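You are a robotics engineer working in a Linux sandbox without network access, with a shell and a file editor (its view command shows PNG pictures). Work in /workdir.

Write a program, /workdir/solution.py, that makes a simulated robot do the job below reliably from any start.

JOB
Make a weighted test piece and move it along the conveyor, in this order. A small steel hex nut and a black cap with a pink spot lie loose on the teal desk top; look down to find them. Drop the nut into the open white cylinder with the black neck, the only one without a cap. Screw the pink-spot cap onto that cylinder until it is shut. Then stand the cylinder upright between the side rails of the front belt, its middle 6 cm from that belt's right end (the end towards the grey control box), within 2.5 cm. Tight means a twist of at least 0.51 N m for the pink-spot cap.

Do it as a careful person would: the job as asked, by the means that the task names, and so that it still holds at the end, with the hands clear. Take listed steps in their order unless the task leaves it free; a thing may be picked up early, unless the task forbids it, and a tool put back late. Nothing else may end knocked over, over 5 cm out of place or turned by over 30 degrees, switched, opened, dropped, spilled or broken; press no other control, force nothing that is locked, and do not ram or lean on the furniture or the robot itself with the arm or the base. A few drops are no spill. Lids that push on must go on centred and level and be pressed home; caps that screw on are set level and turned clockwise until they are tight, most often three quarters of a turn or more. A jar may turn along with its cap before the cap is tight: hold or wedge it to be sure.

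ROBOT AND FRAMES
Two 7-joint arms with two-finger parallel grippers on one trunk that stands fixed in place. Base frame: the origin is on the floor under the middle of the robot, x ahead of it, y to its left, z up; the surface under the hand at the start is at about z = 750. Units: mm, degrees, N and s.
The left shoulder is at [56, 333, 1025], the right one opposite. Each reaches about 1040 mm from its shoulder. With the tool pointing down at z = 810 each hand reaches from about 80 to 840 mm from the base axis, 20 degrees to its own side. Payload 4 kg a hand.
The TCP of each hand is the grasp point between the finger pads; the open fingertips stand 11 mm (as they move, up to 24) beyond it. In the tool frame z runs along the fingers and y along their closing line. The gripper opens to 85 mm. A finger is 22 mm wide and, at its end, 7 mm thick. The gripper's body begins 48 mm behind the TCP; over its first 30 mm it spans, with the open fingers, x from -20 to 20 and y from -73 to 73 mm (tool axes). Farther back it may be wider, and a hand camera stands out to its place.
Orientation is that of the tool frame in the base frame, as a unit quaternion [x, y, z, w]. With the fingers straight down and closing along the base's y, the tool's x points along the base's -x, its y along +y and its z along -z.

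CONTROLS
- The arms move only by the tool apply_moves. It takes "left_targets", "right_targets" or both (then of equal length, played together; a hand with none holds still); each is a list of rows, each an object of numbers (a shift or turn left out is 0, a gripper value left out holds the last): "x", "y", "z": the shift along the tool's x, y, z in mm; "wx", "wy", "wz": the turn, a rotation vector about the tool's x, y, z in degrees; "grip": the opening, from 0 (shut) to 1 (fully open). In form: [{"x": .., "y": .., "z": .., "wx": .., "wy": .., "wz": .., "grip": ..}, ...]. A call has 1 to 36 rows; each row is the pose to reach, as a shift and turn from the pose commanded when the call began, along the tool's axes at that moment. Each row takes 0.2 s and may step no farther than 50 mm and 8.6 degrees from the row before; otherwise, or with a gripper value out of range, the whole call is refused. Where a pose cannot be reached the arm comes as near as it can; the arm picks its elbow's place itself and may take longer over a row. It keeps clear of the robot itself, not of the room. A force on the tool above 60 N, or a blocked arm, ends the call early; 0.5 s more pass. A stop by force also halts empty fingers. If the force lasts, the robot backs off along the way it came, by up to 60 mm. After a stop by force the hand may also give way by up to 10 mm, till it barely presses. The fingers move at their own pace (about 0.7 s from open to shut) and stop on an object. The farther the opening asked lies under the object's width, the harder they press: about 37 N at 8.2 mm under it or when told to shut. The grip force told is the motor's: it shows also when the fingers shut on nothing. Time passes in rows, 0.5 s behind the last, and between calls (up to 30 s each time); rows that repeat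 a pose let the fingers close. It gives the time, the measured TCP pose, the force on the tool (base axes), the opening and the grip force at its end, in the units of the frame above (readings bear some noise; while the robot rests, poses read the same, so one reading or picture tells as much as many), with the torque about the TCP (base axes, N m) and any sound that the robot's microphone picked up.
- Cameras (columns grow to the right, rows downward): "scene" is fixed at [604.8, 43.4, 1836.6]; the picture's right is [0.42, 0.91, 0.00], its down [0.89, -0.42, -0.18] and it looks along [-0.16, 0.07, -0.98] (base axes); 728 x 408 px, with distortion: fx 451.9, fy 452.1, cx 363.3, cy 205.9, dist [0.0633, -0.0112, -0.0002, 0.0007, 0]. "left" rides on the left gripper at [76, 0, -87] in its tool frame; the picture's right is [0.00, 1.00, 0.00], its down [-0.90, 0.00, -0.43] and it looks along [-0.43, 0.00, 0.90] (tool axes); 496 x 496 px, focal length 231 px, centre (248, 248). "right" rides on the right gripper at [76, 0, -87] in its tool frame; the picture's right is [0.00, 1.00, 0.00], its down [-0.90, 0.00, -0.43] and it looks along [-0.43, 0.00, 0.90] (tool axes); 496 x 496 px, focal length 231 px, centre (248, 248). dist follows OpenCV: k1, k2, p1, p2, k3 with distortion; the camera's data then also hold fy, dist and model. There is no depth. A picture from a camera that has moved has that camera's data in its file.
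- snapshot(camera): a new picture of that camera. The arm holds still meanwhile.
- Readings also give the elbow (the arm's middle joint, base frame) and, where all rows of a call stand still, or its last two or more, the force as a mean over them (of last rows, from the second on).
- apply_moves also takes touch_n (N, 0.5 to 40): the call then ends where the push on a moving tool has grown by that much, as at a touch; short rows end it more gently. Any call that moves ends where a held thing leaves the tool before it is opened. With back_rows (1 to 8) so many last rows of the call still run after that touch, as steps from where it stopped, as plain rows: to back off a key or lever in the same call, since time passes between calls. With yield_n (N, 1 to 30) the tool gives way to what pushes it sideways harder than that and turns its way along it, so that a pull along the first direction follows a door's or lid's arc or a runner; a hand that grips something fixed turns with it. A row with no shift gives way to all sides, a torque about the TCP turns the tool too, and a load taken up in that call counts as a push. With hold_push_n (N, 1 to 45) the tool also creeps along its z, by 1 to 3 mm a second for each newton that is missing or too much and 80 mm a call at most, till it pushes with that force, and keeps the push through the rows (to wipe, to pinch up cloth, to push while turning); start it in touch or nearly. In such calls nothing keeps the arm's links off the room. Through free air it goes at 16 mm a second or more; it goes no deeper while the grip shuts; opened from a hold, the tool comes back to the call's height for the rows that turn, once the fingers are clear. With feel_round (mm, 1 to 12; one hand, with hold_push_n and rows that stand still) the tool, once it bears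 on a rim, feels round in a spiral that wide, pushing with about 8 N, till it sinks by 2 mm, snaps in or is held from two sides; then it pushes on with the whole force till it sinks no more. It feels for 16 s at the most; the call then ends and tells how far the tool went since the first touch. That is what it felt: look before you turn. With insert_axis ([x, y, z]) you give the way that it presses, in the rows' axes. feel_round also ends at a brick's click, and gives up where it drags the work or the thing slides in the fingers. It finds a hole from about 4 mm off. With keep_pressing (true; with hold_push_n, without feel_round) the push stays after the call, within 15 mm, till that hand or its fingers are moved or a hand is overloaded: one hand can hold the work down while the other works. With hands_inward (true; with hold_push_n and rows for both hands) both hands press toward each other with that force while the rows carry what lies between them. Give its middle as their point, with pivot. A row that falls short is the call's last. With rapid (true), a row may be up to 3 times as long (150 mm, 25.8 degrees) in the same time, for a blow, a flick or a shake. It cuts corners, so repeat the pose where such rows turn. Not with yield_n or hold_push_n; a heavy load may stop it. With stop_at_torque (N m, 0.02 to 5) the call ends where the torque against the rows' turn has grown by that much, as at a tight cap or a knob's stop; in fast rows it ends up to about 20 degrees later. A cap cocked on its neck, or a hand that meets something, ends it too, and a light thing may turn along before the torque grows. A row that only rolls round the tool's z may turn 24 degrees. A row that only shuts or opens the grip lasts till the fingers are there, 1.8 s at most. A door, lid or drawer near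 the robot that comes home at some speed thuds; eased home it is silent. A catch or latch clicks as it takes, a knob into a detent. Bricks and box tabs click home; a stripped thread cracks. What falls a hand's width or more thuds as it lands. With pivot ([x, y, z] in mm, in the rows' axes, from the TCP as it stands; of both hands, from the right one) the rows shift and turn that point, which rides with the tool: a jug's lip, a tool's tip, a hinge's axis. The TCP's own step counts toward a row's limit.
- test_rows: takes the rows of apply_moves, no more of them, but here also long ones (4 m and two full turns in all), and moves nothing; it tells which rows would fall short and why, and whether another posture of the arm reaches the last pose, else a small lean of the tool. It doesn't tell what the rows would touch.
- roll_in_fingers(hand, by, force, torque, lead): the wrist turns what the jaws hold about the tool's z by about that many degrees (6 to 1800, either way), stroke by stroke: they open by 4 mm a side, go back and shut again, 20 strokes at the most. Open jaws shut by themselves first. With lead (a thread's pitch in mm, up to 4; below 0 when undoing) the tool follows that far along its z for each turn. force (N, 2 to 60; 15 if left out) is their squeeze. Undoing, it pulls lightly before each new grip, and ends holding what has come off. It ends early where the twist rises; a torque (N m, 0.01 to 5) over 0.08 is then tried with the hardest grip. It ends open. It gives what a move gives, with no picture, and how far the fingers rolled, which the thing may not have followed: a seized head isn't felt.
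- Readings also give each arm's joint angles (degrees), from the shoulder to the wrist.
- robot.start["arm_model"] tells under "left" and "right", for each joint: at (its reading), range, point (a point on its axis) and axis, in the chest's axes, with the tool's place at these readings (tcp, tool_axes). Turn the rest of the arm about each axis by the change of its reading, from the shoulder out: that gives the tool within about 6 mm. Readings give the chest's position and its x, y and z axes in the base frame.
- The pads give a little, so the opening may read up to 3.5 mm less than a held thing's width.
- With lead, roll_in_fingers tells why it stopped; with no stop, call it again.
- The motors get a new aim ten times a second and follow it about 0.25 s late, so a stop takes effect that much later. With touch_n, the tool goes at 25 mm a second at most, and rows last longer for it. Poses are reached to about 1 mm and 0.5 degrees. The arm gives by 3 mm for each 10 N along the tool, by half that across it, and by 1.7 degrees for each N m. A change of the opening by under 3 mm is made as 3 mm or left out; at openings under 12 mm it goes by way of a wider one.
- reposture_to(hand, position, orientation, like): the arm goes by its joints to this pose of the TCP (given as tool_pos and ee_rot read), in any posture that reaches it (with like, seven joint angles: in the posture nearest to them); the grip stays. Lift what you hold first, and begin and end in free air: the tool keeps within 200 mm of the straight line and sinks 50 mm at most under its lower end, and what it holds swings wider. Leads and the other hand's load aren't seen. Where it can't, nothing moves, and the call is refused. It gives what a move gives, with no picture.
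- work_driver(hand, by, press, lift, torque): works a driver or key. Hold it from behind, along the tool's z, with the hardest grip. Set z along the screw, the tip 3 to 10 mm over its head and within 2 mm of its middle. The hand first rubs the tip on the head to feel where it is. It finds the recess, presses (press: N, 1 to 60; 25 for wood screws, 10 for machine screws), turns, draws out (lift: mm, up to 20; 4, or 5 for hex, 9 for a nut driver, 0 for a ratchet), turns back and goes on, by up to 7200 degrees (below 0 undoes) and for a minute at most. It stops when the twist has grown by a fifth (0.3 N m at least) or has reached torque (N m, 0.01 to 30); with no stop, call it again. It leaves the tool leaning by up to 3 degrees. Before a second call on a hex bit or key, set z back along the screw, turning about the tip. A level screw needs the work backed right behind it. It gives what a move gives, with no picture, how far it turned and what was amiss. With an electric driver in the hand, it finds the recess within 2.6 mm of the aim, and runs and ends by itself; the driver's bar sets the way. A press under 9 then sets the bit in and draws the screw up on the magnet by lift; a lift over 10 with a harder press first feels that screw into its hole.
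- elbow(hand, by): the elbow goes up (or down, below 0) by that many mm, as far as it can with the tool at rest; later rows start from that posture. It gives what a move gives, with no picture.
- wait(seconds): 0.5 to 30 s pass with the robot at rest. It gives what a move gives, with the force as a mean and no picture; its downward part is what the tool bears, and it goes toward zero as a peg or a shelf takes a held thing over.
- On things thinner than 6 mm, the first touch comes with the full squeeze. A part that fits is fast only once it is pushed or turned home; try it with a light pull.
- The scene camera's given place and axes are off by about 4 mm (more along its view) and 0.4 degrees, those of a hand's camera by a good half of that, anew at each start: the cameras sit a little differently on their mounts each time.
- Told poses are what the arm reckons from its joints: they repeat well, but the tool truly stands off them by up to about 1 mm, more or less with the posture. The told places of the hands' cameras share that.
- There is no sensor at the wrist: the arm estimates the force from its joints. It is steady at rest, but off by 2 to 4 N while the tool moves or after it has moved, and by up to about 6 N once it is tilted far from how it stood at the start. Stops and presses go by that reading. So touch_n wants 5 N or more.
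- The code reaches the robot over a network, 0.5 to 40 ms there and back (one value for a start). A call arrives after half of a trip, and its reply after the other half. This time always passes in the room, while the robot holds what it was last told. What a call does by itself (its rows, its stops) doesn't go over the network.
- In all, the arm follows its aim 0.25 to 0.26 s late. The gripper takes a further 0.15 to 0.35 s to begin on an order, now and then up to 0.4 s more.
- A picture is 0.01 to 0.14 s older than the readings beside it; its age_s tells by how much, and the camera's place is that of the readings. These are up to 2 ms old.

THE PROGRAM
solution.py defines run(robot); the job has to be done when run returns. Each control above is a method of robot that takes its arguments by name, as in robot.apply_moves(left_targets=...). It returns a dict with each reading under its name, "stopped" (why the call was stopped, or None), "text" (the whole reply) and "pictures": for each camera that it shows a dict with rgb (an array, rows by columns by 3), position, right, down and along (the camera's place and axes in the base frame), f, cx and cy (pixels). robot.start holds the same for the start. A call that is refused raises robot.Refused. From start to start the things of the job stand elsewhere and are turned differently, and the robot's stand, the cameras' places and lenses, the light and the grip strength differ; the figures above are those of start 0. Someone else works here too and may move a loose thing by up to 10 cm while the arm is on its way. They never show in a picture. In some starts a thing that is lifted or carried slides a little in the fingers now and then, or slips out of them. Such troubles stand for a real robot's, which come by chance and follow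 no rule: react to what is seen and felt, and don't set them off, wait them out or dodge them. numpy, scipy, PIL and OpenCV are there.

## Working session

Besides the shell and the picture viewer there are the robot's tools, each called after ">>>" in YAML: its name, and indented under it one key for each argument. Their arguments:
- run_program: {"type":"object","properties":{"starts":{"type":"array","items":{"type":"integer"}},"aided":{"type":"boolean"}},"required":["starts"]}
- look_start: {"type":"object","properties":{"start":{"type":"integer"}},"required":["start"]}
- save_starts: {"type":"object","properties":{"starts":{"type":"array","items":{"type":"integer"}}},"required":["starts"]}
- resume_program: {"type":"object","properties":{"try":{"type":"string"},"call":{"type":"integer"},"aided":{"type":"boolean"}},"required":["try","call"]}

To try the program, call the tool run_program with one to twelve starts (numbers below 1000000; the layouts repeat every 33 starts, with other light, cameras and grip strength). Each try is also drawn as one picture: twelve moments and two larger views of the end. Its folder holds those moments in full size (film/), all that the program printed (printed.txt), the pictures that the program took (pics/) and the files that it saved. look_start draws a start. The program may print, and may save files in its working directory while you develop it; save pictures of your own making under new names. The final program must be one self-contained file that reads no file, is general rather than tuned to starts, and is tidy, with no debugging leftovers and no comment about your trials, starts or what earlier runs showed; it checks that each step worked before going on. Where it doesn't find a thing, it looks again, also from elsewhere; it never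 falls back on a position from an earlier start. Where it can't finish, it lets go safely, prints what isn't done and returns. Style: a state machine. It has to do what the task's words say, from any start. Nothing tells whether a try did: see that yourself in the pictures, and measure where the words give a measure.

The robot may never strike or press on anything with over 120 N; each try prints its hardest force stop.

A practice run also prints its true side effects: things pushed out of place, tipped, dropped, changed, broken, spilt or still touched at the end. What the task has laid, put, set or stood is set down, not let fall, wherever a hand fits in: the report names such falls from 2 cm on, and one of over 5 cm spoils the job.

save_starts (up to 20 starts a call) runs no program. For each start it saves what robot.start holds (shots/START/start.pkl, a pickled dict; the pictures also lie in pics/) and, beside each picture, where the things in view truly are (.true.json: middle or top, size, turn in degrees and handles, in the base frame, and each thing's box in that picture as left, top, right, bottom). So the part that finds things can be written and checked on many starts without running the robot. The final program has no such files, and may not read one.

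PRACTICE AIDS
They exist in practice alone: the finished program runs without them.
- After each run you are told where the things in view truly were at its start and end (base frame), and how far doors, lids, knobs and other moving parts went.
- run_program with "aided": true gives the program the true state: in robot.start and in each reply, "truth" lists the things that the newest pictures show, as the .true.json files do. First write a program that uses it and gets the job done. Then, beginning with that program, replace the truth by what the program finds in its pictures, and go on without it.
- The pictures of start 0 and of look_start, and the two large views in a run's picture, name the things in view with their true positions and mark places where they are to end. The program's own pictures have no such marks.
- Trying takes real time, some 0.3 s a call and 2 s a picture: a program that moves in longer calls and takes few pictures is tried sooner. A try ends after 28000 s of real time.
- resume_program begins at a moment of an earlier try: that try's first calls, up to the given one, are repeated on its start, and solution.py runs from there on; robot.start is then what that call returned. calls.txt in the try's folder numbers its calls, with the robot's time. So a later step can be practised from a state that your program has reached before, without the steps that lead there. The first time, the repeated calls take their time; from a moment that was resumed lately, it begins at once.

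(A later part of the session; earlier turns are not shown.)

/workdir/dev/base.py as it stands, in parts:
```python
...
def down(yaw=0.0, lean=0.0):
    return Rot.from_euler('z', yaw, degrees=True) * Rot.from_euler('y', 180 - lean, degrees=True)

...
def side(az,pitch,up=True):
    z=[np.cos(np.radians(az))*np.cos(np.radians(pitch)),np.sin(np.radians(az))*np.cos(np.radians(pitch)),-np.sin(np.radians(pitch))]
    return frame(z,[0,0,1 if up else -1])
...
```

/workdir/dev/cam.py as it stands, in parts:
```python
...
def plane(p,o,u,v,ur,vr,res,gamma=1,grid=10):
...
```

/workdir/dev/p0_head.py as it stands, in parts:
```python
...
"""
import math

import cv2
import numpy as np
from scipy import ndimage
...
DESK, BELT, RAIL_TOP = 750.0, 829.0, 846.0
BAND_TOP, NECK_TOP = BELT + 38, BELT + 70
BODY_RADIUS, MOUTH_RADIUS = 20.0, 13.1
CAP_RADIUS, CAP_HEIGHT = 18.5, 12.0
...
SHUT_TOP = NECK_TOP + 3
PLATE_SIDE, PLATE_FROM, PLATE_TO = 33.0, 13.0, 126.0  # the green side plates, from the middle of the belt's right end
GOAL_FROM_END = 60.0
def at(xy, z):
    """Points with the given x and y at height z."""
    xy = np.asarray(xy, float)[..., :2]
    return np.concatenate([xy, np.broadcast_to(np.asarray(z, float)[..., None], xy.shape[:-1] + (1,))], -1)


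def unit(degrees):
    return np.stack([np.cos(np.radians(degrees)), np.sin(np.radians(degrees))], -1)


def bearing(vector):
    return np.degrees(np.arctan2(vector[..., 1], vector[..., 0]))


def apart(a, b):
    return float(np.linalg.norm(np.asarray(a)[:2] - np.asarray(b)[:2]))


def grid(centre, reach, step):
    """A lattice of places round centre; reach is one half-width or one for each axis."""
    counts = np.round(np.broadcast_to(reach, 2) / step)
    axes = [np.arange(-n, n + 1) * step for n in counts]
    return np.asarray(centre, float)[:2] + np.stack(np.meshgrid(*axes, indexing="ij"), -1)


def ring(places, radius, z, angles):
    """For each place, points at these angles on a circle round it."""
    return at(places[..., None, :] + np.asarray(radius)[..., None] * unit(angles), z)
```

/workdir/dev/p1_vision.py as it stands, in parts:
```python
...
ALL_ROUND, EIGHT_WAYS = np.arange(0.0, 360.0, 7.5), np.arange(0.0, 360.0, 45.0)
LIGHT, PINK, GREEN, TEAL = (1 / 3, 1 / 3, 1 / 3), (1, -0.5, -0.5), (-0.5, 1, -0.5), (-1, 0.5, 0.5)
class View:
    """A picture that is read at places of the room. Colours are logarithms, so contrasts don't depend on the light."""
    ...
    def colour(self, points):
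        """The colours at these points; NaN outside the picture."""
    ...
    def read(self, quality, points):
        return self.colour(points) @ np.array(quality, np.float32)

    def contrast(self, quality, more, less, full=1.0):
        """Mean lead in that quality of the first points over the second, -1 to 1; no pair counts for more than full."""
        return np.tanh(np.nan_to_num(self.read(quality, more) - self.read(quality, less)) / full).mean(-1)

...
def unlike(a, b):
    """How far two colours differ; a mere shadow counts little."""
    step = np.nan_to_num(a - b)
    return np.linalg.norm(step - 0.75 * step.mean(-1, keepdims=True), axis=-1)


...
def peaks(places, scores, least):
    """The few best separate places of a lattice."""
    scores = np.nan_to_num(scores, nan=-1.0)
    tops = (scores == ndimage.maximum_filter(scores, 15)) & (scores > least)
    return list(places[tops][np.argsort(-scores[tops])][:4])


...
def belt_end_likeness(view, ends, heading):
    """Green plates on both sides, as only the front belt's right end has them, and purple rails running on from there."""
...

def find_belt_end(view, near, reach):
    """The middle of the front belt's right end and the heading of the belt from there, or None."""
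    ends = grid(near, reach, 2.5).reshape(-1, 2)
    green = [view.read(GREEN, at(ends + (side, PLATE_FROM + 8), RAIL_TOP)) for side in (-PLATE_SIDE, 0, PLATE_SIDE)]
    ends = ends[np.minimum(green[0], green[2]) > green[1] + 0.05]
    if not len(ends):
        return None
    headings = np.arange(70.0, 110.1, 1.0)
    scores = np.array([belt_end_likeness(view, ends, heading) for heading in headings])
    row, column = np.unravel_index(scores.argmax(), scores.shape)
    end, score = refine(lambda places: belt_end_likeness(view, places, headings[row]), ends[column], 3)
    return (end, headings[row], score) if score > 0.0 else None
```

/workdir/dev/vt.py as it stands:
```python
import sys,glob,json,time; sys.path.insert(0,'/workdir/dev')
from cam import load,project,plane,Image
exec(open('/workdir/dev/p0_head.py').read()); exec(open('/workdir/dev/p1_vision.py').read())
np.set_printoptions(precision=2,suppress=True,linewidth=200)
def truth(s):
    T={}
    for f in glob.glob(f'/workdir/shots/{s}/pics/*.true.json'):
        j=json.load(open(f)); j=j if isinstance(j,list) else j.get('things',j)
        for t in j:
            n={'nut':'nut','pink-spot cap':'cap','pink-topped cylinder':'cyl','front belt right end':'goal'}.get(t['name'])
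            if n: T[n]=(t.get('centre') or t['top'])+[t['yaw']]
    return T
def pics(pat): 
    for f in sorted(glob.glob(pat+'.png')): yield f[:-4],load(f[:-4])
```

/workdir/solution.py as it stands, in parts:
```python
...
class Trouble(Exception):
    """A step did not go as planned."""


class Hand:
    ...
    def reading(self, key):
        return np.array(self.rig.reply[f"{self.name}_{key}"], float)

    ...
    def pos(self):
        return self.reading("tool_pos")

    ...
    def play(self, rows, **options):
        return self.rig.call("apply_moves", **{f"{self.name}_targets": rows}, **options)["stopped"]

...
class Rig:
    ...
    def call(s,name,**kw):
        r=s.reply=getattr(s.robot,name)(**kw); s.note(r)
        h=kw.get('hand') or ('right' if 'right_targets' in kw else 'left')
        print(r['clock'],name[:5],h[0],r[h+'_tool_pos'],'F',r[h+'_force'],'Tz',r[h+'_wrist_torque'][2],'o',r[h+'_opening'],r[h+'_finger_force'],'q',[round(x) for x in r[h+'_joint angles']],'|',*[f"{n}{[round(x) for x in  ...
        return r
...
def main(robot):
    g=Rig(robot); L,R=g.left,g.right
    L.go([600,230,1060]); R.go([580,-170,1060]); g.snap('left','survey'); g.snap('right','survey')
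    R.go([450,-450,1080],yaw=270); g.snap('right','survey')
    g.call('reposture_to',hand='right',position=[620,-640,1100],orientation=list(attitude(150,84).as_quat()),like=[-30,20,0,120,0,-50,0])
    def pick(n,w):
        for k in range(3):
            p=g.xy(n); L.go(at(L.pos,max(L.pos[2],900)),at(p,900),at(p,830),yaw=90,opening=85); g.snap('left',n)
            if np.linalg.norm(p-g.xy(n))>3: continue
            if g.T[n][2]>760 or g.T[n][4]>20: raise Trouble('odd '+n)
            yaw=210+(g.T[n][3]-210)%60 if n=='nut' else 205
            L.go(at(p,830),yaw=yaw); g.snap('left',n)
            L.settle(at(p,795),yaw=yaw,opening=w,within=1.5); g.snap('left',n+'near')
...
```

View /tmp/m.png

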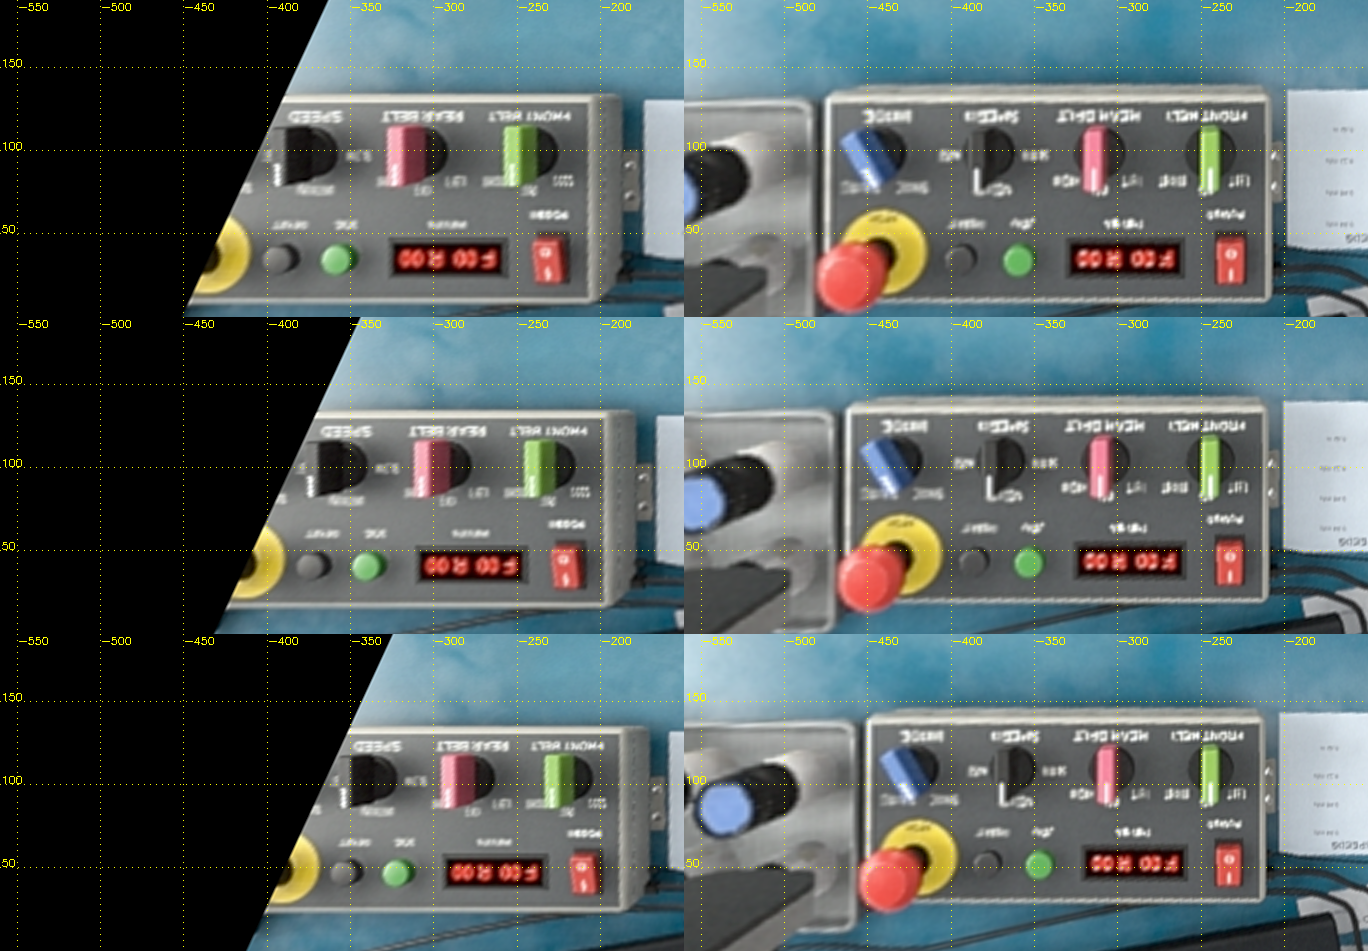

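```bash
cd /workdir && python3 - <<'E'
s=open('dev/p1_vision.py').read()
s=s.replace("def find_belt_end(view, near, reach):","def find_belt_end(view, near, reach, least):")
s=s.replace("return (end, headings[row], score) if score > 0.0 else None","return (end, headings[row]) if score > least else None")
s+='''

def crowding(view, place, yaw, opening):
    """The share of the ground under and beside the fingers that isn't bare."""
    ground = np.median(view.colour(ring(place, opening / 2, DESK, ALL_ROUND)), 0)
    spots = grid((opening / 2 + 14, 0), (14, 12), 4).reshape(-1, 2) @ unit(np.array([yaw + 90, yaw]))
    return np.mean(unlike(view.colour(at(place + np.vstack([spots, -spots]), DESK + 5)), ground) > 0.35)


def nut_glint(view, cylinder):
    """Seen from straight above: how much lighter the lightest part of the cylinder's floor is than the darkest."""
    places = grid(cylinder, 14, 1).reshape(-1, 2)
    light = view.read(LIGHT, at(places[np.linalg.norm(places - cylinder, axis=1) < 14], BELT + 10))
    return float(np.subtract(*np.percentile(light, [94, 10])))


def pink_top(view, cylinder):
    """How clearly a pink spot in a black rim shows where a shut cap's top belongs."""
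    return view.contrast(PINK, ring(cylinder, 5.0, SHUT_TOP - 2, ALL_ROUND),
                         ring(cylinder, CAP_RADIUS - 1.5, SHUT_TOP, ALL_ROUND))
'''
open('dev/p1_vision.py','w').write(s)
s=open('dev/p0_head.py').read()
s=s.replace("import math\n","import math\nfrom collections import Counter, namedtuple\nfrom enum import Enum\n")
open('dev/p0_head.py','w').write(s)
E
cat > dev/p2_hand.py <<'E'


# ---------------------------------------------------------------- moving

WIDE = 85.0
FINGERTIPS = np.array([0.0, 0.0, 23.0])  # in the tool frame, with the fingers nearly shut
OVERHEAD = 1070.0


class Trouble(Exception):
    """A step did not go as planned."""


def attitude(yaw, tilt=0.0):
    """The tool's orientation. The camera is on the side away from yaw, and tilt swings the fingers towards that side."""
    return Rotation.from_euler("ZY", [yaw, 180.0 + tilt], degrees=True)


class Hand:
    """One arm. Its moves are those of a working point: the fingertips, or the foot of the thing in the hand."""

    def __init__(self, robot, readings, name, shoulder, resting_place):
        self.robot, self.readings, self.name = robot, readings, name
        self.shoulder, self.resting_place = np.array(shoulder, float), np.array(resting_place, float)
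        self.point = FINGERTIPS
        self.eye_error = np.zeros(3)

    def reading(self, key):
        return np.array(self.readings[f"{self.name}_{key}"], float)

    @property
    def rot(self):
        return Rotation.from_quat(self.reading("ee_rot"))

    @property
    def pos(self):
        return self.reading("tool_pos") + self.rot.apply(self.point)

    @property
    def yaw(self):
        return (bearing(self.rot.apply([0, 1, 0])) - 90) % 360

    @property
    def tilt(self):
        return math.degrees(math.atan2(self.rot.apply([1, 0, 0])[2], -self.rot.apply([0, 0, 1])[2]))

    @property
    def holding(self):
        return self.reading("opening") > 4 and self.reading("finger_force") > 10

    def easy_yaw(self, place):
        """The yaw at which the wrist is untwisted over that place."""
        return 180 + bearing(np.asarray(place)[:2] - self.shoulder)

    def within_reach(self, place, z):
        """The nearest point to that one which the hand reaches with its fingers down."""
        arm = np.asarray(place)[:2] - self.shoulder
        reach = np.interp(z, [810, 930, 1050], [700, 670, 610])
        return at(self.shoulder + arm * min(1.0, reach / np.linalg.norm(arm)), z)

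    def view(self):
        return View(self.robot.snapshot(camera=self.name)["pictures"][self.name], self.rot.apply(self.eye_error))

    def call(self, control, **arguments):
        """Runs a control; returns why it stopped early, or None."""
        try:
            reply = getattr(self.robot, control)(**arguments)
        except self.robot.Refused as refusal:
            raise Trouble(f"the {self.name} arm refused a move: {refusal}") from refusal
        self.readings.update(reply)
        if any("out of reach" in key for key in reply):
            raise Trouble(f"the {self.name} arm fell short")
        return reply["stopped"]

    def play(self, rows, **options):
        return self.call("apply_moves", **{f"{self.name}_targets": rows}, **options)

    def set_opening(self, width):
        self.play([{"grip": width / WIDE}])

    def follow(self, *points, yaw=None, tilt=None, opening=None, step=40.0, turn_step=7.5, **options):
        """Goes through the points, turning evenly on the way; returns why it stopped early, or None."""
        angles = np.array([self.yaw, self.tilt])
        if tilt is None:
            tilt = 0.0 if abs(self.tilt) < 3 else self.tilt
        turn = np.array([self.yaw if yaw is None else yaw, tilt]) - angles
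        path = np.array([self.pos, *points])
        lengths = np.linalg.norm(np.diff(path, axis=0), axis=1) + 1e-6
        poses = []
        for a, b, length in zip(path, path[1:], lengths):
            share = turn * length / lengths.sum()
            count = math.ceil(max(length / step, np.linalg.norm(share) / turn_step))
            poses += [(a + (b - a) * k / count, angles + share * k / count) for k in range(1, count + 1)]
            angles = angles + share
        while poses:
            origin, to_tool, first = self.reading("tool_pos"), self.rot.inv(), poses[0][1]
            rows = []
            while poses and len(rows) < 36 and np.linalg.norm(poses[0][1] - first) < 160:
                point, angles = poses.pop(0)
                rot = attitude(*angles)
                values = [*to_tool.apply(point - rot.apply(self.point) - origin), *(to_tool * rot).as_rotvec(degrees=True)]
                rows.append(dict(zip(("x", "y", "z", "wx", "wy", "wz"), map(float, values))))
            if opening is not None:
                rows[0]["grip"] = opening / WIDE
            stopped = self.play(rows, **options)
            if stopped:
                return stopped
        return None

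    def move(self, *points, **options):
        """A move that nothing should stop."""
        stopped = self.follow(*points, **options)
        if stopped:
            raise Trouble(stopped)

    def rise(self, by, **options):
        self.move(self.pos + (0, 0, by), **options)

    def settle(self, point, **pose):
        """Moves to the point and corrects until the readings agree with it."""
        for _ in range(3):
            self.move(point, **pose)
            if apart(self.pos, point) < 0.9:
                break

    def feel(self, *points, force=8, step=2.0, **pose):
        """Moves slowly and stops at a touch; tells whether there was one."""
        stopped = self.follow(*points, step=step, touch_n=force, **pose)
        if stopped and "asked" not in stopped:
            raise Trouble(stopped)
        return bool(stopped)

    def reposture(self, place, rot, joints):
        """Lifts the hand clear and swings the arm by its joints to above that place."""
        if self.reading("tool_pos")[2] < OVERHEAD - 80:
            z = self.pos[2] + OVERHEAD - 60 - self.reading("tool_pos")[2]
            self.move(at(self.pos, z) if self.tilt > 45 else self.within_reach(self.pos, z))
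        stopped = self.call("reposture_to", hand=self.name, position=at(place, OVERHEAD).tolist(),
                            orientation=rot.as_quat().tolist(), like=[float(angle) for angle in joints])
        if stopped:
            raise Trouble(stopped)

    def hover(self, place):
        """Holds the hand high over a place, fingers down and elbow up."""
        place = self.within_reach(place, OVERHEAD)
        yaw = self.easy_yaw(place)
        self.point = FINGERTIPS
        self.reposture(place, attitude(yaw), [yaw - 180, 15, 0, 85, 0, 80, 0])

    def rest(self):
        if apart(self.pos, self.resting_place) > 10:
            self.hover(self.resting_place)

    def sight(self, find, place, stand_off):
        """Locates a thing from three sides, which also tells how this hand's camera sits on its mount."""
        self.eye_error = np.zeros(3)
        equations, seen = [], []
        for yaw in self.easy_yaw(place) + np.array([0.0, -65.0, 55.0]):
            self.move(self.within_reach(place + stand_off * unit(yaw), NECK_TOP + 30), yaw=yaw, opening=WIDE)
            place = find(self.view(), place)
            if place is None:
                return None
            equations.append(np.hstack([np.eye(2), -self.rot.as_matrix()[:2, :2]]))
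            seen.append(place)
        equations, seen = np.vstack(equations), np.concatenate(seen)
        solution = np.linalg.lstsq(equations, seen, rcond=None)[0]
        if np.abs(equations @ solution - seen).max() > 2 or np.linalg.norm(solution[2:]) > 12:
            return None
        self.eye_error = at(solution[2:], 0)
        return solution[:2]
E
cat > dev/p3_job.py <<'E'


# ---------------------------------------------------------------- the job

Thing = namedtuple("Thing", "name likeness fit opening widths fingers_over_desk")
NUT = Thing("nut", nut_likeness, fit_nut, opening=36.0, widths=(4.0, 21.0), fingers_over_desk=2.5)
CAP = Thing("cap", cap_likeness, fit_cap, opening=56.0, widths=(33.0, 39.0), fingers_over_desk=4.7)

BELT_LOOKOUTS = ((560, -170), (600, -400), (450, -50), (680, -250))
DESK_LOOKOUTS = ((340, -50), (380, -330), (380, 280), (450, -120), (280, -400))
NECK_YAW = 205.0              # both hands meet at the cylinder turned like this
STROKE_YAWS = (250.0, 160.0)  # between these the left hand turns clear of the right
SIDE_TILT = 84.0
GRIP_HEIGHT = 40.0            # of the right hand over the cylinder's foot
TIGHT = 0.62                  # N m: what the job asks for, and a margin


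class State(Enum):
    FIND_BELT = "finding the belt's end"
    FIND_CYLINDER = "finding the cylinder"
    SEARCH = "searching the desk"
    PICK = "picking up"
    PUT_BY = "putting down within the left hand's reach"
    BRING = "bringing to the cylinder"
    DROP_NUT = "dropping the nut"
    CHECK_NUT = "looking into the cylinder"
    SET_CAP = "setting the cap on the neck"
    TAKE_CAP_BACK = "taking the cap back"
    SCREW = "screwing the cap down"
    TIGHTEN = "tightening the cap"
    CARRY = "carrying the cylinder"
    INSPECT = "checking how the cylinder stands"
    DONE = "done"


# Where each state leads after a trouble; any other state is simply tried again.
RECOVERY = {
    State.PICK: State.SEARCH,
    State.PUT_BY: State.SEARCH,
    State.BRING: State.SEARCH,
    State.DROP_NUT: State.CHECK_NUT,
    State.CHECK_NUT: State.SEARCH,
    State.SET_CAP: State.TAKE_CAP_BACK,
    State.SCREW: State.TAKE_CAP_BACK,
    State.CARRY: State.INSPECT,
}
MOST_TROUBLES, MOST_STEPS = 8, 150


class Job:
    """The state machine. Each state is the method of its name and returns the next state."""

    def __init__(self, robot):
        readings = dict(robot.start)
        self.robot = robot
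        self.left = Hand(robot, readings, "left", shoulder=(56, 333), resting_place=(420, 480))
        self.right = Hand(robot, readings, "right", shoulder=(56, -333), resting_place=(400, -620))
        self.to_do = ["drop the nut into the cylinder", "screw the cap on", "stand the cylinder at the belt's right end"]
        self.belt_end = self.heading = self.cylinder = None
        self.thing, self.place, self.picker = NUT, None, self.left
        self.false_leads = []
        self.cap_axis, self.turned = None, 0.0

    def run(self):
        state, troubles = State.FIND_BELT, Counter()
        for _ in range(MOST_STEPS):
            try:
                state = getattr(self, state.name.lower())()
            except Trouble as trouble:
                print(f"Trouble while {state.value}: {trouble}.")
                troubles[state] += 1
                if troubles[state] >= (MOST_TROUBLES if state in RECOVERY else 3):
                    break
                state = RECOVERY.get(state, state)
            if state is State.DONE:
                print("The test piece is made and stands at the belt's right end.")
                return
        self.let_go()
        print("Not done: " + "; ".join(self.to_do) + ".")

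    # Places and looks

    def on_belt(self, along, across=0.0):
        """A place by its distance from the belt's right end and from its middle line, away from the robot."""
        return self.belt_end + along * unit(self.heading) + across * unit(self.heading - 90)

    def belt_places(self):
        """Wherever the cylinder may stand on the belt."""
        lattice = grid((270, 0), (260, 20), 2)
        return self.on_belt(lattice[..., :1], lattice[..., 1:])

    def doorstep(self):
        """The place on the desk in front of the cylinder, where things are lifted to its height."""
        return self.cylinder - 40 * unit(self.heading) - 170 * unit(self.heading - 90)

    def other(self, hand):
        return self.right if hand is self.left else self.left

    def look_from(self, hand, place):
        self.other(hand).rest()
        hand.hover(place)
        return hand.view()

    def scene_view(self):
        return View(self.robot.snapshot(camera="scene")["pictures"]["scene"])

    def belt_views(self):
        yield from (View(self.robot.start["pictures"][camera]) for camera in ("right", "scene"))
        yield from (self.look_from(self.right, place) for place in BELT_LOOKOUTS)

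    def desk_views(self):
        if self.place is not None:
            yield self.look_from(self.picker, self.picker.pos)
        yield self.scene_view()
        for place in DESK_LOOKOUTS:
            yield self.look_from(self.left if place[1] > -100 else self.right, place)

    def leads(self, view, centre, reach):
        """Where the thing may lie on the desk in front of the conveyor, the likeliest place first."""
        places = grid(centre, reach, 2)
        in_front = (places - self.belt_end) @ unit(self.heading - 90) < -85
        return peaks(places, self.thing.likeness(view, places) * in_front, 0.2)

    def close_look(self, view):
        """The thing's exact place and the yaws that can take it."""
        for lead in self.leads(view, self.place, 120):
            found = self.thing.fit(view, lead)
            if found:
                return found
        self.false_leads.append(self.place)
        raise Trouble(f"the {self.thing.name} isn't where it was seen")

    def find_open_cylinder(self, view, near):
        return find_cylinder(view, grid(near, 110, 2), open_cylinder_edges, 0.5)

    # States

    def find_belt(self):
        def find_plate_tails(view, near):
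            found = find_belt_end(view, near - PLATE_TO * unit(self.heading), 40, 0.4)
            if found is None:
                return None
            end, self.heading = found
            return end + PLATE_TO * unit(self.heading)

        self.left.rest()
        for view in self.belt_views():
            found = find_belt_end(view, (680, -200), (280, 340), 0.22)
            if found:
                end, self.heading = found
                self.right.hover(end)
                tails = self.right.sight(find_plate_tails, end + PLATE_TO * unit(self.heading), stand_off=76)
                if tails is not None:
                    self.belt_end = tails - PLATE_TO * unit(self.heading)
                    return State.FIND_CYLINDER
        raise Trouble("it isn't in sight")

    def find_cylinder(self):
        for along, across in ((400, -60), (250, -60), (550, -60), (100, -60)):
            view = self.look_from(self.left, self.on_belt(along, across))
            near = find_cylinder(view, self.belt_places(), open_cylinder_edges, 0.3)
            if near is not None:
                self.cylinder = self.left.sight(self.find_open_cylinder, near, stand_off=25)
                if self.cylinder is not None:
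                    self.left.move(at(self.doorstep(), NECK_TOP + 30))
                    return State.SEARCH
        raise Trouble("it isn't in sight")

    def search(self):
        if self.picker.holding:
            return State.PUT_BY
        for view in self.desk_views():
            for lead in self.leads(view, (410, -80), (240, 540)):
                if all(apart(lead, place) > 15 for place in self.false_leads):
                    self.place = lead
                    return State.PICK
        self.false_leads = []
        raise Trouble(f"the {self.thing.name} isn't in sight")

    def pick(self):
        thing, place = self.thing, self.place
        hand = self.picker = self.left if apart(place, self.left.shoulder) < 685 else self.right
        self.other(hand).rest()
        hand.point = FINGERTIPS
        easy = hand.easy_yaw(place)
        tilt = min(0.0, (apart(place, hand.shoulder) - 300) / 5)  # close to its shoulder the hand has to lean
        height = max(hand.pos[2], DESK + 60)
        hand.move(at(hand.pos, height), at(place, min(height, DESK + 100)), at(place, DESK + 60),
                  yaw=easy, tilt=tilt, opening=WIDE)
        view = hand.view()
        self.place, yaws = self.close_look(view)
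        if apart(self.place, place) > 30:
            return State.PICK

        place = self.place
        yaw = min((yaw for yaw in yaws if abs(yaw - easy) <= 90),
                  key=lambda yaw: crowding(view, place, yaw, thing.opening) + abs(yaw - easy) / 1500)
        hand.move(at(place, DESK + 50), yaw=yaw, opening=thing.opening)
        hand.move(at(place, DESK + 20), step=15)
        self.place, _ = self.close_look(hand.view())
        if apart(self.place, place) > 4:
            return State.PICK

        hand.settle(at(self.place, DESK + 14))
        if not hand.feel(at(self.place, DESK - 10), step=2.5) or hand.pos[2] > DESK + 4:
            raise Trouble("the fingers didn't come down on the desk")
        hand.move(at(self.place, hand.pos[2] + thing.fingers_over_desk))
        hand.set_opening(0)
        if not thing.widths[0] < hand.reading("opening") < thing.widths[1]:
            hand.set_opening(thing.opening)
            raise Trouble(f"the fingers missed the {thing.name}")
        hand.point = hand.rot.inv().apply(at(self.place, DESK) - hand.reading("tool_pos")) * (1, 0, 1)
        self.false_leads = []
        hand.rise(20, step=10)
        return State.BRING if hand is self.left and tilt == 0 else State.PUT_BY

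    def put_by(self):
        hand = self.picker
        if hand.pos[2] > RAIL_TOP:
            hand.move(at(hand.pos, NECK_TOP + 25), at(self.doorstep(), NECK_TOP + 25), at(self.doorstep(), DESK + 20))
        middle = self.on_belt(220, -240)
        hand.move(at(middle, DESK + 20), yaw=hand.easy_yaw(middle))
        view = hand.view()
        self.place = min((middle - distance * unit(hand.yaw + side) for distance in (40, 80) for side in (0, -45, 45)),
                         key=lambda place: crowding(view, place, hand.yaw, 10))
        hand.move(at(self.place, DESK + 20))
        hand.feel(at(self.place, DESK - 8))
        hand.rise(1)
        hand.set_opening(self.thing.opening)
        hand.rise(60)
        return State.PICK

    def bring(self):
        left, height = self.left, NECK_TOP + 28
        left.move(at(self.doorstep(), DESK + 20), yaw=NECK_YAW)
        left.move(at(self.doorstep(), height))
        for _ in range(4):
            left.move(at(self.cylinder + 25 * unit(NECK_YAW), height))
            before, now = self.cylinder, self.find_open_cylinder(left.view(), self.cylinder)
            if not left.holding:
                raise Trouble(f"the {self.thing.name} is no longer in the hand")
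            if now is not None:
                self.cylinder = now
                if apart(before, now) < 4:
                    return State.DROP_NUT if self.thing is NUT else State.SET_CAP
        raise Trouble("the cylinder isn't where it was seen")

    def drop_nut(self):
        self.left.settle(at(self.cylinder, NECK_TOP + 8))
        self.left.feel(at(self.cylinder, NECK_TOP + 1))
        self.left.set_opening(30)
        return State.CHECK_NUT

    def check_nut(self):
        left = self.left
        if left.holding:
            return State.BRING
        left.point = FINGERTIPS
        left.move(at(left.pos, NECK_TOP + 22), at(self.cylinder + 76 * unit(left.yaw), NECK_TOP + 22), opening=WIDE)
        glint = nut_glint(left.view(), self.cylinder)
        left.move(at(self.doorstep(), NECK_TOP + 30))
        if not glint > 0.5:
            raise Trouble("the nut isn't in it")
        self.to_do.pop(0)
        self.thing, self.place = CAP, None
        return State.SEARCH

    def set_cap(self):
        left = self.left
        left.settle(at(self.cylinder, NECK_TOP + 7))
        if not left.feel(at(self.cylinder, NECK_TOP - 14), step=1.5):
            raise Trouble("the cap met no neck")
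        left.rise(1.5)
        self.grip_cylinder()
        stopped = left.play([{}] * 5, hold_push_n=8, feel_round=5)
        if not (stopped and left.holding and left.pos[2] < NECK_TOP - 3):
            raise Trouble("the cap didn't sink over the neck")
        self.cap_axis, self.turned = left.pos, 0.0
        return State.SCREW

    def take_cap_back(self):
        self.left.move(at(self.left.pos, NECK_TOP + 25), step=5)
        self.release_cylinder()
        self.right.rest()
        return State.SEARCH

    def screw(self):
        while not self.turn_cap(self.left.yaw - STROKE_YAWS[1], turn_step=6, torque=0.5):
            if self.turned > 900:
                raise Trouble("the thread doesn't take")
            self.regrip_cap()
        return State.TIGHTEN

    def tighten(self):
        left = self.left
        for press in (8, 10, 12, 14):
            self.regrip_cap()
            self.turn_cap(40, turn_step=2, torque=1.3, press=press)
            loaded = left.reading("wrist_torque")[2]
            left.set_opening(50)
            twist = abs(loaded - left.reading("wrist_torque")[2])
            if twist >= TIGHT:
                self.to_do.pop(0)
                left.move(at(left.pos, SHUT_TOP + 70))
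                left.move(at(left.resting_place, OVERHEAD - 30), yaw=left.easy_yaw(left.resting_place))
                return State.CARRY
        raise Trouble(f"the twist is only {twist:.2f} N m")

    def carry(self):
        right, goal, height = self.right, self.on_belt(GOAL_FROM_END), BELT + 7
        if not right.holding:
            self.grip_cylinder()
        along = (right.pos[:2] - self.belt_end) @ unit(self.heading)
        right.move(at(right.pos, height), step=3)
        blocked = right.feel(at(self.on_belt(max(along - 30, GOAL_FROM_END)), height), at(goal, height),
                             yaw=NECK_YAW + 12, force=18, step=12)
        if blocked:
            raise Trouble("it caught on something")
        return State.INSPECT

    def inspect(self):
        right = self.right
        self.release_cylinder()
        for height in (BELT + 30, BELT + 90, BELT + 150):
            right.move(at(right.pos, height), opening=WIDE)
            view = right.view()
            place = find_cylinder(view, self.belt_places(), side_edges, 0.4)
            if place is not None and pink_top(view, place) > 0.15:
                self.cylinder = place
                if apart(place, self.on_belt(GOAL_FROM_END)) > 15:
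                    return State.CARRY
                right.move(at(right.pos, BELT + 150))
                self.to_do.pop(0)
                return State.DONE
        raise Trouble("it isn't seen upright and capped on the belt")

    # Parts of states

    def turn_cap(self, by, turn_step, torque, press=0.0):
        """Turns the cap clockwise, following its thread; tells whether the twist rose by that torque."""
        left, yaw, low = self.left, self.left.yaw, self.left.pos - (0, 0, press)
        if press:
            left.move(low, step=3)
        stopped = left.follow(low - (0, 0, 3 * by / 360), yaw=yaw - by, turn_step=turn_step, stop_at_torque=torque)
        self.turned += yaw - left.yaw
        if stopped and "torque" not in stopped:
            raise Trouble(stopped)
        return bool(stopped)

    def regrip_cap(self):
        self.left.set_opening(50)
        self.left.settle(self.cap_axis - (0, 0, 1.5), yaw=STROKE_YAWS[0])
        self.left.set_opening(0)
        if not CAP.widths[0] < self.left.reading("opening") < CAP.widths[1]:
            raise Trouble("the fingers missed the cap")

    def grip_cylinder(self):
        """The right hand takes the cylinder from the side, just above the rails."""
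        right, back = self.right, unit(NECK_YAW)
        if right.tilt < 45:
            right.reposture((620, -640), attitude(150, SIDE_TILT), [-30, 20, 0, 120, 0, -50, 0])
            right.point = right.rot.inv().apply([0, 0, -GRIP_HEIGHT])
            right.move(at(self.cylinder + 130 * back, BELT + 90), yaw=NECK_YAW, tilt=SIDE_TILT, opening=WIDE)
        right.move(at(self.cylinder + 70 * back, BELT + 7), yaw=NECK_YAW, tilt=SIDE_TILT)
        if right.feel(at(self.cylinder, BELT), yaw=NECK_YAW, tilt=SIDE_TILT, force=12, step=5):
            raise Trouble("the right hand met something on its way to the cylinder")
        right.set_opening(0)
        if abs(right.reading("opening") - 2 * BODY_RADIUS) > 4:
            raise Trouble("the right hand missed the cylinder")

    def release_cylinder(self):
        """The right hand stands the cylinder on the belt, if it holds it, and draws back."""
        right = self.right
        if right.tilt < 45:
            return
        if right.holding:
            right.feel(at(right.pos, BELT - 6), force=7, step=1)
            right.set_opening(WIDE)
        depth = (right.pos[:2] - self.belt_end) @ unit(self.heading - 90) + 75
        if depth > 0:
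            right.move(at(right.pos[:2] + 1.1 * depth * unit(right.yaw), BELT + 12), step=12)

    def let_go(self):
        """Leaves everything safe when the job can't be finished."""
        def free_picker():
            on_neck = self.picker.pos[2] < NECK_TOP and apart(self.picker.pos, self.cylinder) < BODY_RADIUS
            self.picker.set_opening(50) if on_neck else self.put_by()

        steps = [free_picker] if self.picker.holding else []
        for step in steps + [self.release_cylinder, self.right.rest, self.left.rest]:
            try:
                step()
            except Trouble as trouble:
                print(f"Trouble while letting go: {trouble}.")


def run(robot):
    Job(robot).run()
E
cat > dev/p9_spy.py <<'E'


# ======== dev only
import json, sys as _sys
class Spy:
    def __init__(s, robot):
        s.r=robot; s.start=robot.start; s.Refused=robot.Refused; s.T={}; s.n=0; s.calls=0; s.last=robot.start; s.note(robot.start); s.f=open('log.txt','w')
    def note(s,r):
        for t in r.get('truth',[]):
            n={'nut':'nut','pink-spot cap':'cap','pink-topped cylinder':'cyl','front belt right end':'goal'}.get(t['name'])
            if n: s.T[n]=(t.get('centre') or t['top'])+[t['yaw'],t.get('tilt',0)]
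    def who(s):
        f=_sys._getframe(); out=[]
        while f:
            if isinstance(f.f_locals.get('self'),Job) and f.f_code.co_name not in('run','<genexpr>'): out.append(f.f_code.co_name)
            f=f.f_back
        return out[-1] if out else '?'
    def log(s,*a): print(*a,file=s.f,flush=True)
    def snapshot(s,camera):
        r=s.r.snapshot(camera=camera); s.note(r); p=r['pictures'][camera]; s.calls+=1
        f=f'd{s.n:02d}_{s.who()}_{camera}'; s.n+=1; s.log(f'#{s.calls} SNAP',f)
        cv2.imwrite(f+'.png',p['rgb'][...,::-1])
        d={k:(v.tolist() if hasattr(v,'tolist') else v) for k,v in p.items() if k!='rgb'}; d['T']=s.T
        if camera!='scene':
            h=getattr(s.job,camera); d.update(tcp=list(s.last[camera+'_tool_pos']),rot=list(s.last[camera+'_ee_rot']),opening=s.last[camera+'_opening'],shift=h.rot.apply(h.eye_error).tolist(),point=list(map(float,h.point)))
        d['thing']=s.job.thing.name
        for k in ('place','cylinder','belt_end','heading'):
            v=getattr(s.job,k); d[k]=None if v is None else np.asarray(v).tolist()
        json.dump(d,open(f+'.json','w')); return r
    def __getattr__(s,name):
        def call(**kw):
            s.calls+=1
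            try: r=s.last=getattr(s.r,name)(**kw)
            except s.Refused as e: s.log('REFUSED',name,e); raise
            s.note(r); h=kw.get('hand') or ('right' if 'right_targets' in kw else 'left'); H=getattr(s.job,h); H.readings.update(r)
            s.log(f'#{s.calls}',r['clock'],s.who(),name[0]+h[0].upper(),np.round(H.pos,1).tolist(),f'y{H.yaw:.0f} t{H.tilt:.0f}','F',[round(x) for x in r[h+'_force']],'Tz',r['left_wrist_torque'][2],r['right_wrist_torque'][2],'o',r[h+'_opening'],round(r[h+'_finger_force']),'q',[round(x) for x in r[h+'_joint angles']],'|',*[f"{n}{[round(x) for x in s.T[n]]}" for n in ('nut','cap','cyl') if n in s.T],'|',r['stopped'] or '',{k:v for k,v in r.items() if not k.startswith(('left_','right_','chest','left joints','right joints','stop')) and k not in ('text','truth','pictures','clock')} or '')
            return r
        return call
def run(robot):
    s=Spy(robot); s.job=Job(s)
    import builtins
    globals()['print']=lambda *a,**k:(builtins.print(*a,**k) if 'file' in k else (builtins.print(*a),s.log('PRINT',*a)))
    s.job.run()
    j=s.job; s.log('END',j.left.eye_error,j.right.eye_error,j.belt_end,j.heading,j.cylinder,j.turned,s.T)
E
cat > dev/build.sh <<'E'
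#!/bin/bash
# build.sh [spy] [extra file]
cd /workdir/dev; cat p0_head.py p1_vision.py p2_hand.py p3_job.py > ../solution.py
[ "$1" = spy ] && cat p9_spy.py >> ../solution.py
[ -n "$2" ] && cat $2 >> ../solution.py
python3 -m py_compile ../solution.py && wc -l ../solution.py
E
chmod +x dev/build.sh; dev/build.sh spy
```

```text
863 ../solution.py
```

>>> run_program:
  starts: [3,20]
  aided: true

```text
start 3: the program ran to its end; ended at 207 s after 134 calls; force stops 0; side effects: none; picture: runs/013_start3/film.png
truly, at the start (base frame, mm): nut middle [436.0, -128.0, 754.0], turned -87.0 degrees; pink-topped cylinder middle [600.0, 289.0, 864.0], turned -90.0 degrees; front belt right end top [598.0, -130.0, 829.0], turned -90.0 degrees; pink-spot cap middle [420.0, -70.0, 756.0], turned -90.0 degrees; front idler wheel middle [591.0, 309.0, 801.0], turned to 0.0 degrees (shut 0.0, open 360.0); front drive wheel middle [590.0, -166.0, 801.0], turned to 0.0 degrees (shut 0.0, open 360.0)
truly, at the end (base frame, mm): nut middle [436.0, -128.0, 754.0], turned -87.0 degrees; pink-topped cylinder middle [600.0, 289.0, 864.0], turned -90.0 degrees; front belt right end top [598.0, -130.0, 829.0], turned -90.0 degrees; blue-spot cap middle [511.0, -667.0, 821.0], turned -90.0 degrees; mode dial middle [496.0, -569.0, 802.0], turned to 0.0 degrees (shut 0.0, open 60.0); green-spot cap middle [511.0, -739.0, 821.0], turned -40.0 degrees; emergency stop button middle [558.0, -571.0, 819.0], slid to 0.0 (shut 0.0, open 6.0); speed dial middle [496.0, -504.0, 802.0], turned to 90.0 degrees (shut 0.0, open 180.0); yellow-spot cap middle [579.0, -667.0, 821.0], turned 10.0 degrees; blue-topped cylinder middle [511.0, -667.0, 789.0], turned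 -90.0 degrees; orange-spot cap middle [579.0, -739.0, 821.0], turned 60.0 degrees; green-topped cylinder middle [511.0, -739.0, 789.0], turned -40.0 degrees; reset button middle [559.0, -520.0, 794.0], slid to -0.0 (shut 0.0, open 3.0); rear belt selector middle [496.0, -438.0, 802.0], turned to 0.0 degrees (shut -45.0, open 45.0); yellow-topped cylinder middle [579.0, -667.0, 789.0], turned 10.0 degrees; jog button middle [559.0, -485.0, 794.0], slid to -0.0 (shut 0.0, open 3.0)
truly, parts that move: front idler wheel turns from 0 (shut) to 360 (open) degrees: 0 at the start, 0 to 0 on the way, 0 at the end; front drive wheel turns from 0 (shut) to 360 (open) degrees: 0 at the start, 0 to 0 on the way, 0 at the end; power switch turns from -11 (shut) to 11 (open) degrees: 11 at the start, 11 to 11 on the way, 11 at the end; front belt selector turns from -45 (shut) to 45 (open) degrees: 0 at the start, 0 to 0 on the way, 0 at the end; rear belt selector turns from -45 (shut) to 45 (open) degrees: 0 at the start, 0 to 0 on the way, 0 at the end; jog button slides from 0 (shut) to 3 (open) mm: -0 at the start, -0 to -0 on the way, -0 at the end; laptop lid turns from 0 (shut) to 135 (open) degrees: 100.9 at the start, 100.9 to 100.9 on the way, 100.9 at the end; reset button slides from 0 (shut) to 3 (open) mm: -0 at the start, -0 to -0 on the way, -0 at the end
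Trouble while finding the belt's end: it isn't in sight.
Trouble while finding the belt's end: it isn't in sight.
Trouble while finding the belt's end: it isn't in sight.
Not done: drop the nut into the cylinder; screw the cap on; stand the cylinder at the belt's right end.

start 20: the program ran to its end; ended at 208 s after 134 calls; force stops 0; side effects: none; picture: runs/013_start20/film.png
truly, at the start (base frame, mm): nut middle [411.0, -468.0, 754.0], turned -96.0 degrees; pink-topped cylinder middle [599.0, 239.0, 864.0], turned -90.0 degrees; front belt right end top [598.0, -180.0, 829.0], turned -90.0 degrees; pink-spot cap middle [420.0, -120.0, 756.0], turned -90.0 degrees; front drive wheel middle [591.0, -216.0, 801.0], turned to 0.0 degrees (shut 0.0, open 360.0); sensor lead middle [584.0, -228.0, 759.0]; speed table note middle [519.0, -321.0, 751.0], its own corners [[467.0, -271.0, 750.0], [466.0, -371.0, 750.0], [571.0, -371.0, 750.0], [572.0, -271.0, 750.0]], 100% lying open; control lead middle [679.0, -237.0, 788.0]; front belt selector middle [496.0, -422.0, 802.0], turned to 0.0 degrees (shut -45.0, open 45.0); power switch middle [559.0, -410.0, 796.0], turned to 11.0 degrees (shut -11.0, open 11.0); pin note middle [612.0, -311.0, 750.0], its own corners [[587.0, -270.0, 750.0], [606.0, -358.0, 750.0], [636.0, -351.0, 750.0], [617.0, -263.0, 750.0]], 100% lying open
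truly, at the end (base frame, mm): nut middle [411.0, -468.0, 754.0], turned -96.0 degrees; pink-topped cylinder middle [599.0, 239.0, 864.0], turned -90.0 degrees; front belt right end top [598.0, -180.0, 829.0], turned -90.0 degrees; mode dial middle [496.0, -619.0, 802.0], turned to 0.0 degrees (shut 0.0, open 60.0); blue-spot cap middle [511.0, -717.0, 821.0], turned -90.0 degrees; speed dial middle [496.0, -554.0, 802.0], turned to 90.0 degrees (shut 0.0, open 180.0); emergency stop button middle [558.0, -621.0, 819.0], slid to 0.0 (shut 0.0, open 6.0); rear belt selector middle [496.0, -488.0, 802.0], turned to 0.0 degrees (shut -45.0, open 45.0); green-spot cap middle [511.0, -789.0, 821.0], turned -40.0 degrees; yellow-spot cap middle [579.0, -717.0, 821.0], turned 10.0 degrees; blue-topped cylinder middle [511.0, -717.0, 789.0], turned -90.0 degrees; reset button middle [559.0, -570.0, 794.0], slid to -0.0 (shut 0.0, open 3.0); jog button middle [559.0, -535.0, 794.0], slid to -0.0 (shut 0.0, open 3.0); front belt selector middle [496.0, -422.0, 802.0], turned to 0.0 degrees (shut -45.0, open 45.0); green-topped cylinder middle [511.0, -789.0, 789.0], turned -40.0 degrees; yellow-topped cylinder middle [579.0, -717.0, 789.0], turned 10.0 degrees
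truly, parts that move: front drive wheel turns from 0 (shut) to 360 (open) degrees: 0 at the start, 0 to 0 on the way, 0 at the end; front belt selector turns from -45 (shut) to 45 (open) degrees: 0 at the start, 0 to 0 on the way, 0 at the end; power switch turns from -11 (shut) to 11 (open) degrees: 11 at the start, 11 to 11 on the way, 11 at the end; front idler wheel turns from 0 (shut) to 360 (open) degrees: 0 at the start, 0 to 0 on the way, 0 at the end; rear belt selector turns from -45 (shut) to 45 (open) degrees: 0 at the start, 0 to 0 on the way, 0 at the end; jog button slides from 0 (shut) to 3 (open) mm: -0 at the start, -0 to -0 on the way, -0 at the end; laptop lid turns from 0 (shut) to 135 (open) degrees: 100.9 at the start, 100.9 to 100.9 on the way, 100.9 at the end; reset button slides from 0 (shut) to 3 (open) mm: -0 at the start, -0 to -0 on the way, -0 at the end
Trouble while finding the belt's end: it isn't in sight.
Trouble while finding the belt's end: it isn't in sight.
Trouble while finding the belt's end: it isn't in sight.
Not done: drop the nut into the cylinder; screw the cap on; stand the cylinder at the belt's right end.
```

```bash
cd /workdir && head -9 runs/013_start3/log.txt | cut -d'|' -f1,3 && cat > /tmp/t.py <<'E'
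exec(open('/workdir/dev/vt.py').read())
ims=[]
for f,p in list(pics('runs/013*/d0[0-2]*')):
    T=np.array(p['T']['goal'][:2]); v=View(p); r=find_belt_end(v,T-[0,60],40,0); print(f,r[0]-T+[0,60],r[1],belt_end_likeness(v,r[0],r[1]))
    ims.append(plane(p,[T[0],T[1],846],[0,1,0],[1,0,0],(-80,200),(-60,60),.5,gamma=.8,grid=20))
Image.fromarray(np.vstack([np.hstack(ims[:3]),np.hstack(ims[3:])])).save('/tmp/m.png')
E
python3 /tmp/t.py
```

```text
#1 8.5 find_belt rL [420.2, 480.2, 1046.5] y202 t0 F [0, -2, 0] Tz 0.02 0.01 o 85.3 0 q [-8, 11, 19, 90, -4, 79, 5] |  
#2 16.9 find_belt rR [590.7, -191.2, 1046.6] y195 t0 F [1, -1, 0] Tz -0.03 -0.14 o 85.3 0 q [24, 34, 20, 56, -11, 92, 8] |  
#3 18.5 find_belt aR [524.6, -99.3, 928.7] y206 t-0 F [3, -1, 1] Tz -0.03 -0.18 o 85.3 0 q [35, 33, 15, 79, -9, 69, 7] |  
#4 SNAP d00_find_belt_right
#5 21.0 find_belt aR [536.6, -14.4, 929.5] y142 t0 F [-1, -2, 0] Tz -0.07 -0.18 o 85.3 0 q [48, 41, 29, 67, -19, 76, -59] |  
#6 SNAP d01_find_belt_right
#7 22.7 find_belt aR [536.0, -14.6, 987.2] y142 t0 F [2, -1, -1] Tz -0.08 -0.17 o 85.3 0 q [47, 39, 29, 60, -18, 85, -60] |  
#8 26.7 find_belt rR [596.4, -190.1, 1047.5] y195 t0 F [2, 0, 0] Tz -0.09 -0.14 o 85.3 0 q [22, 35, 18, 54, -10, 92, 6] |  
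#9 28.2 find_belt aR [527.0, -97.7, 927.9] y207 t-0 F [1, 0, 2] Tz -0.06 -0.06 o 85.3 0 q [35, 34, 15, 79, -8, 69, 7] |  
runs/013_start20/d00_find_belt_right [-0.4  3.5] 90.0 0.5149235
runs/013_start20/d01_find_belt_right [ 0.4 41.6] 90.0 0.27523503
runs/013_start20/d02_find_belt_right [-0.8  4.3] 90.0 0.5269447
runs/013_start3/d00_find_belt_right [-1.7  1.4] 90.0 0.51641244
runs/013_start3/d01_find_belt_right [-1.7 26.7] 90.0 0.33415458
runs/013_start3/d02_find_belt_right [-3.1  1.2] 89.0 0.49732122
```

View /tmp/m.png

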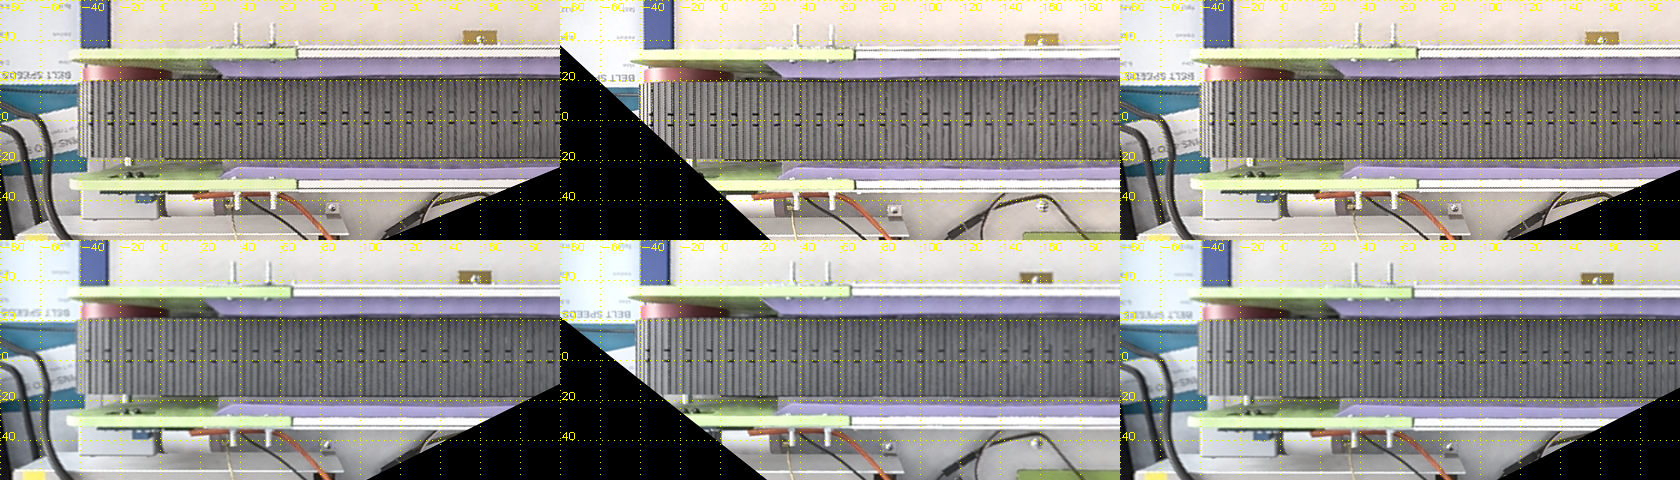

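```bash
cd /workdir && python3 - <<'E'
s=open('dev/p1_vision.py').read()
s=s.replace("at(ends + (side, PLATE_FROM + 8), RAIL_TOP)","at(ends + (side, PLATE_FROM + 20), RAIL_TOP)")
open('dev/p1_vision.py','w').write(s)
s=open('dev/p3_job.py').read()
a=s.index("    def find_belt(self):"); b=s.index("    def find_cylinder(self):")
s=s[:a]+'''    def find_belt(self):
        def find_plates(view, near):
            found = find_belt_end(view, near - 90 * unit(self.heading), 40, 0.36)
            if found is None:
                return None
            self.belt_end, self.heading = found
            return self.on_belt(90)

        self.left.rest()
        for view in self.belt_views():
            found = find_belt_end(view, (680, -200), (280, 340), 0.22)
            if found:
                self.belt_end, self.heading = found
                self.right.hover(self.belt_end)
                plates = self.right.sight(find_plates, self.on_belt(90), stand_off=45)
                if plates is not None:
                    self.belt_end += plates - self.on_belt(90)
                    return State.FIND_CYLINDER
        raise Trouble("it isn't in sight")

'''+s[b:]
s=s.replace('''        along = (right.pos[:2] - self.belt_end) @ unit(self.heading)
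''','').replace('''right.feel(at(self.on_belt(max(along - 30, GOAL_FROM_END)), height), at(goal, height),
                             yaw=NECK_YAW + 12, force=18, step=12)''','right.feel(at(goal, height), yaw=NECK_YAW + 12, force=18, step=12)')
open('dev/p3_job.py','w').write(s)
E
dev/build.sh spy
```

```text
861 ../solution.py
```

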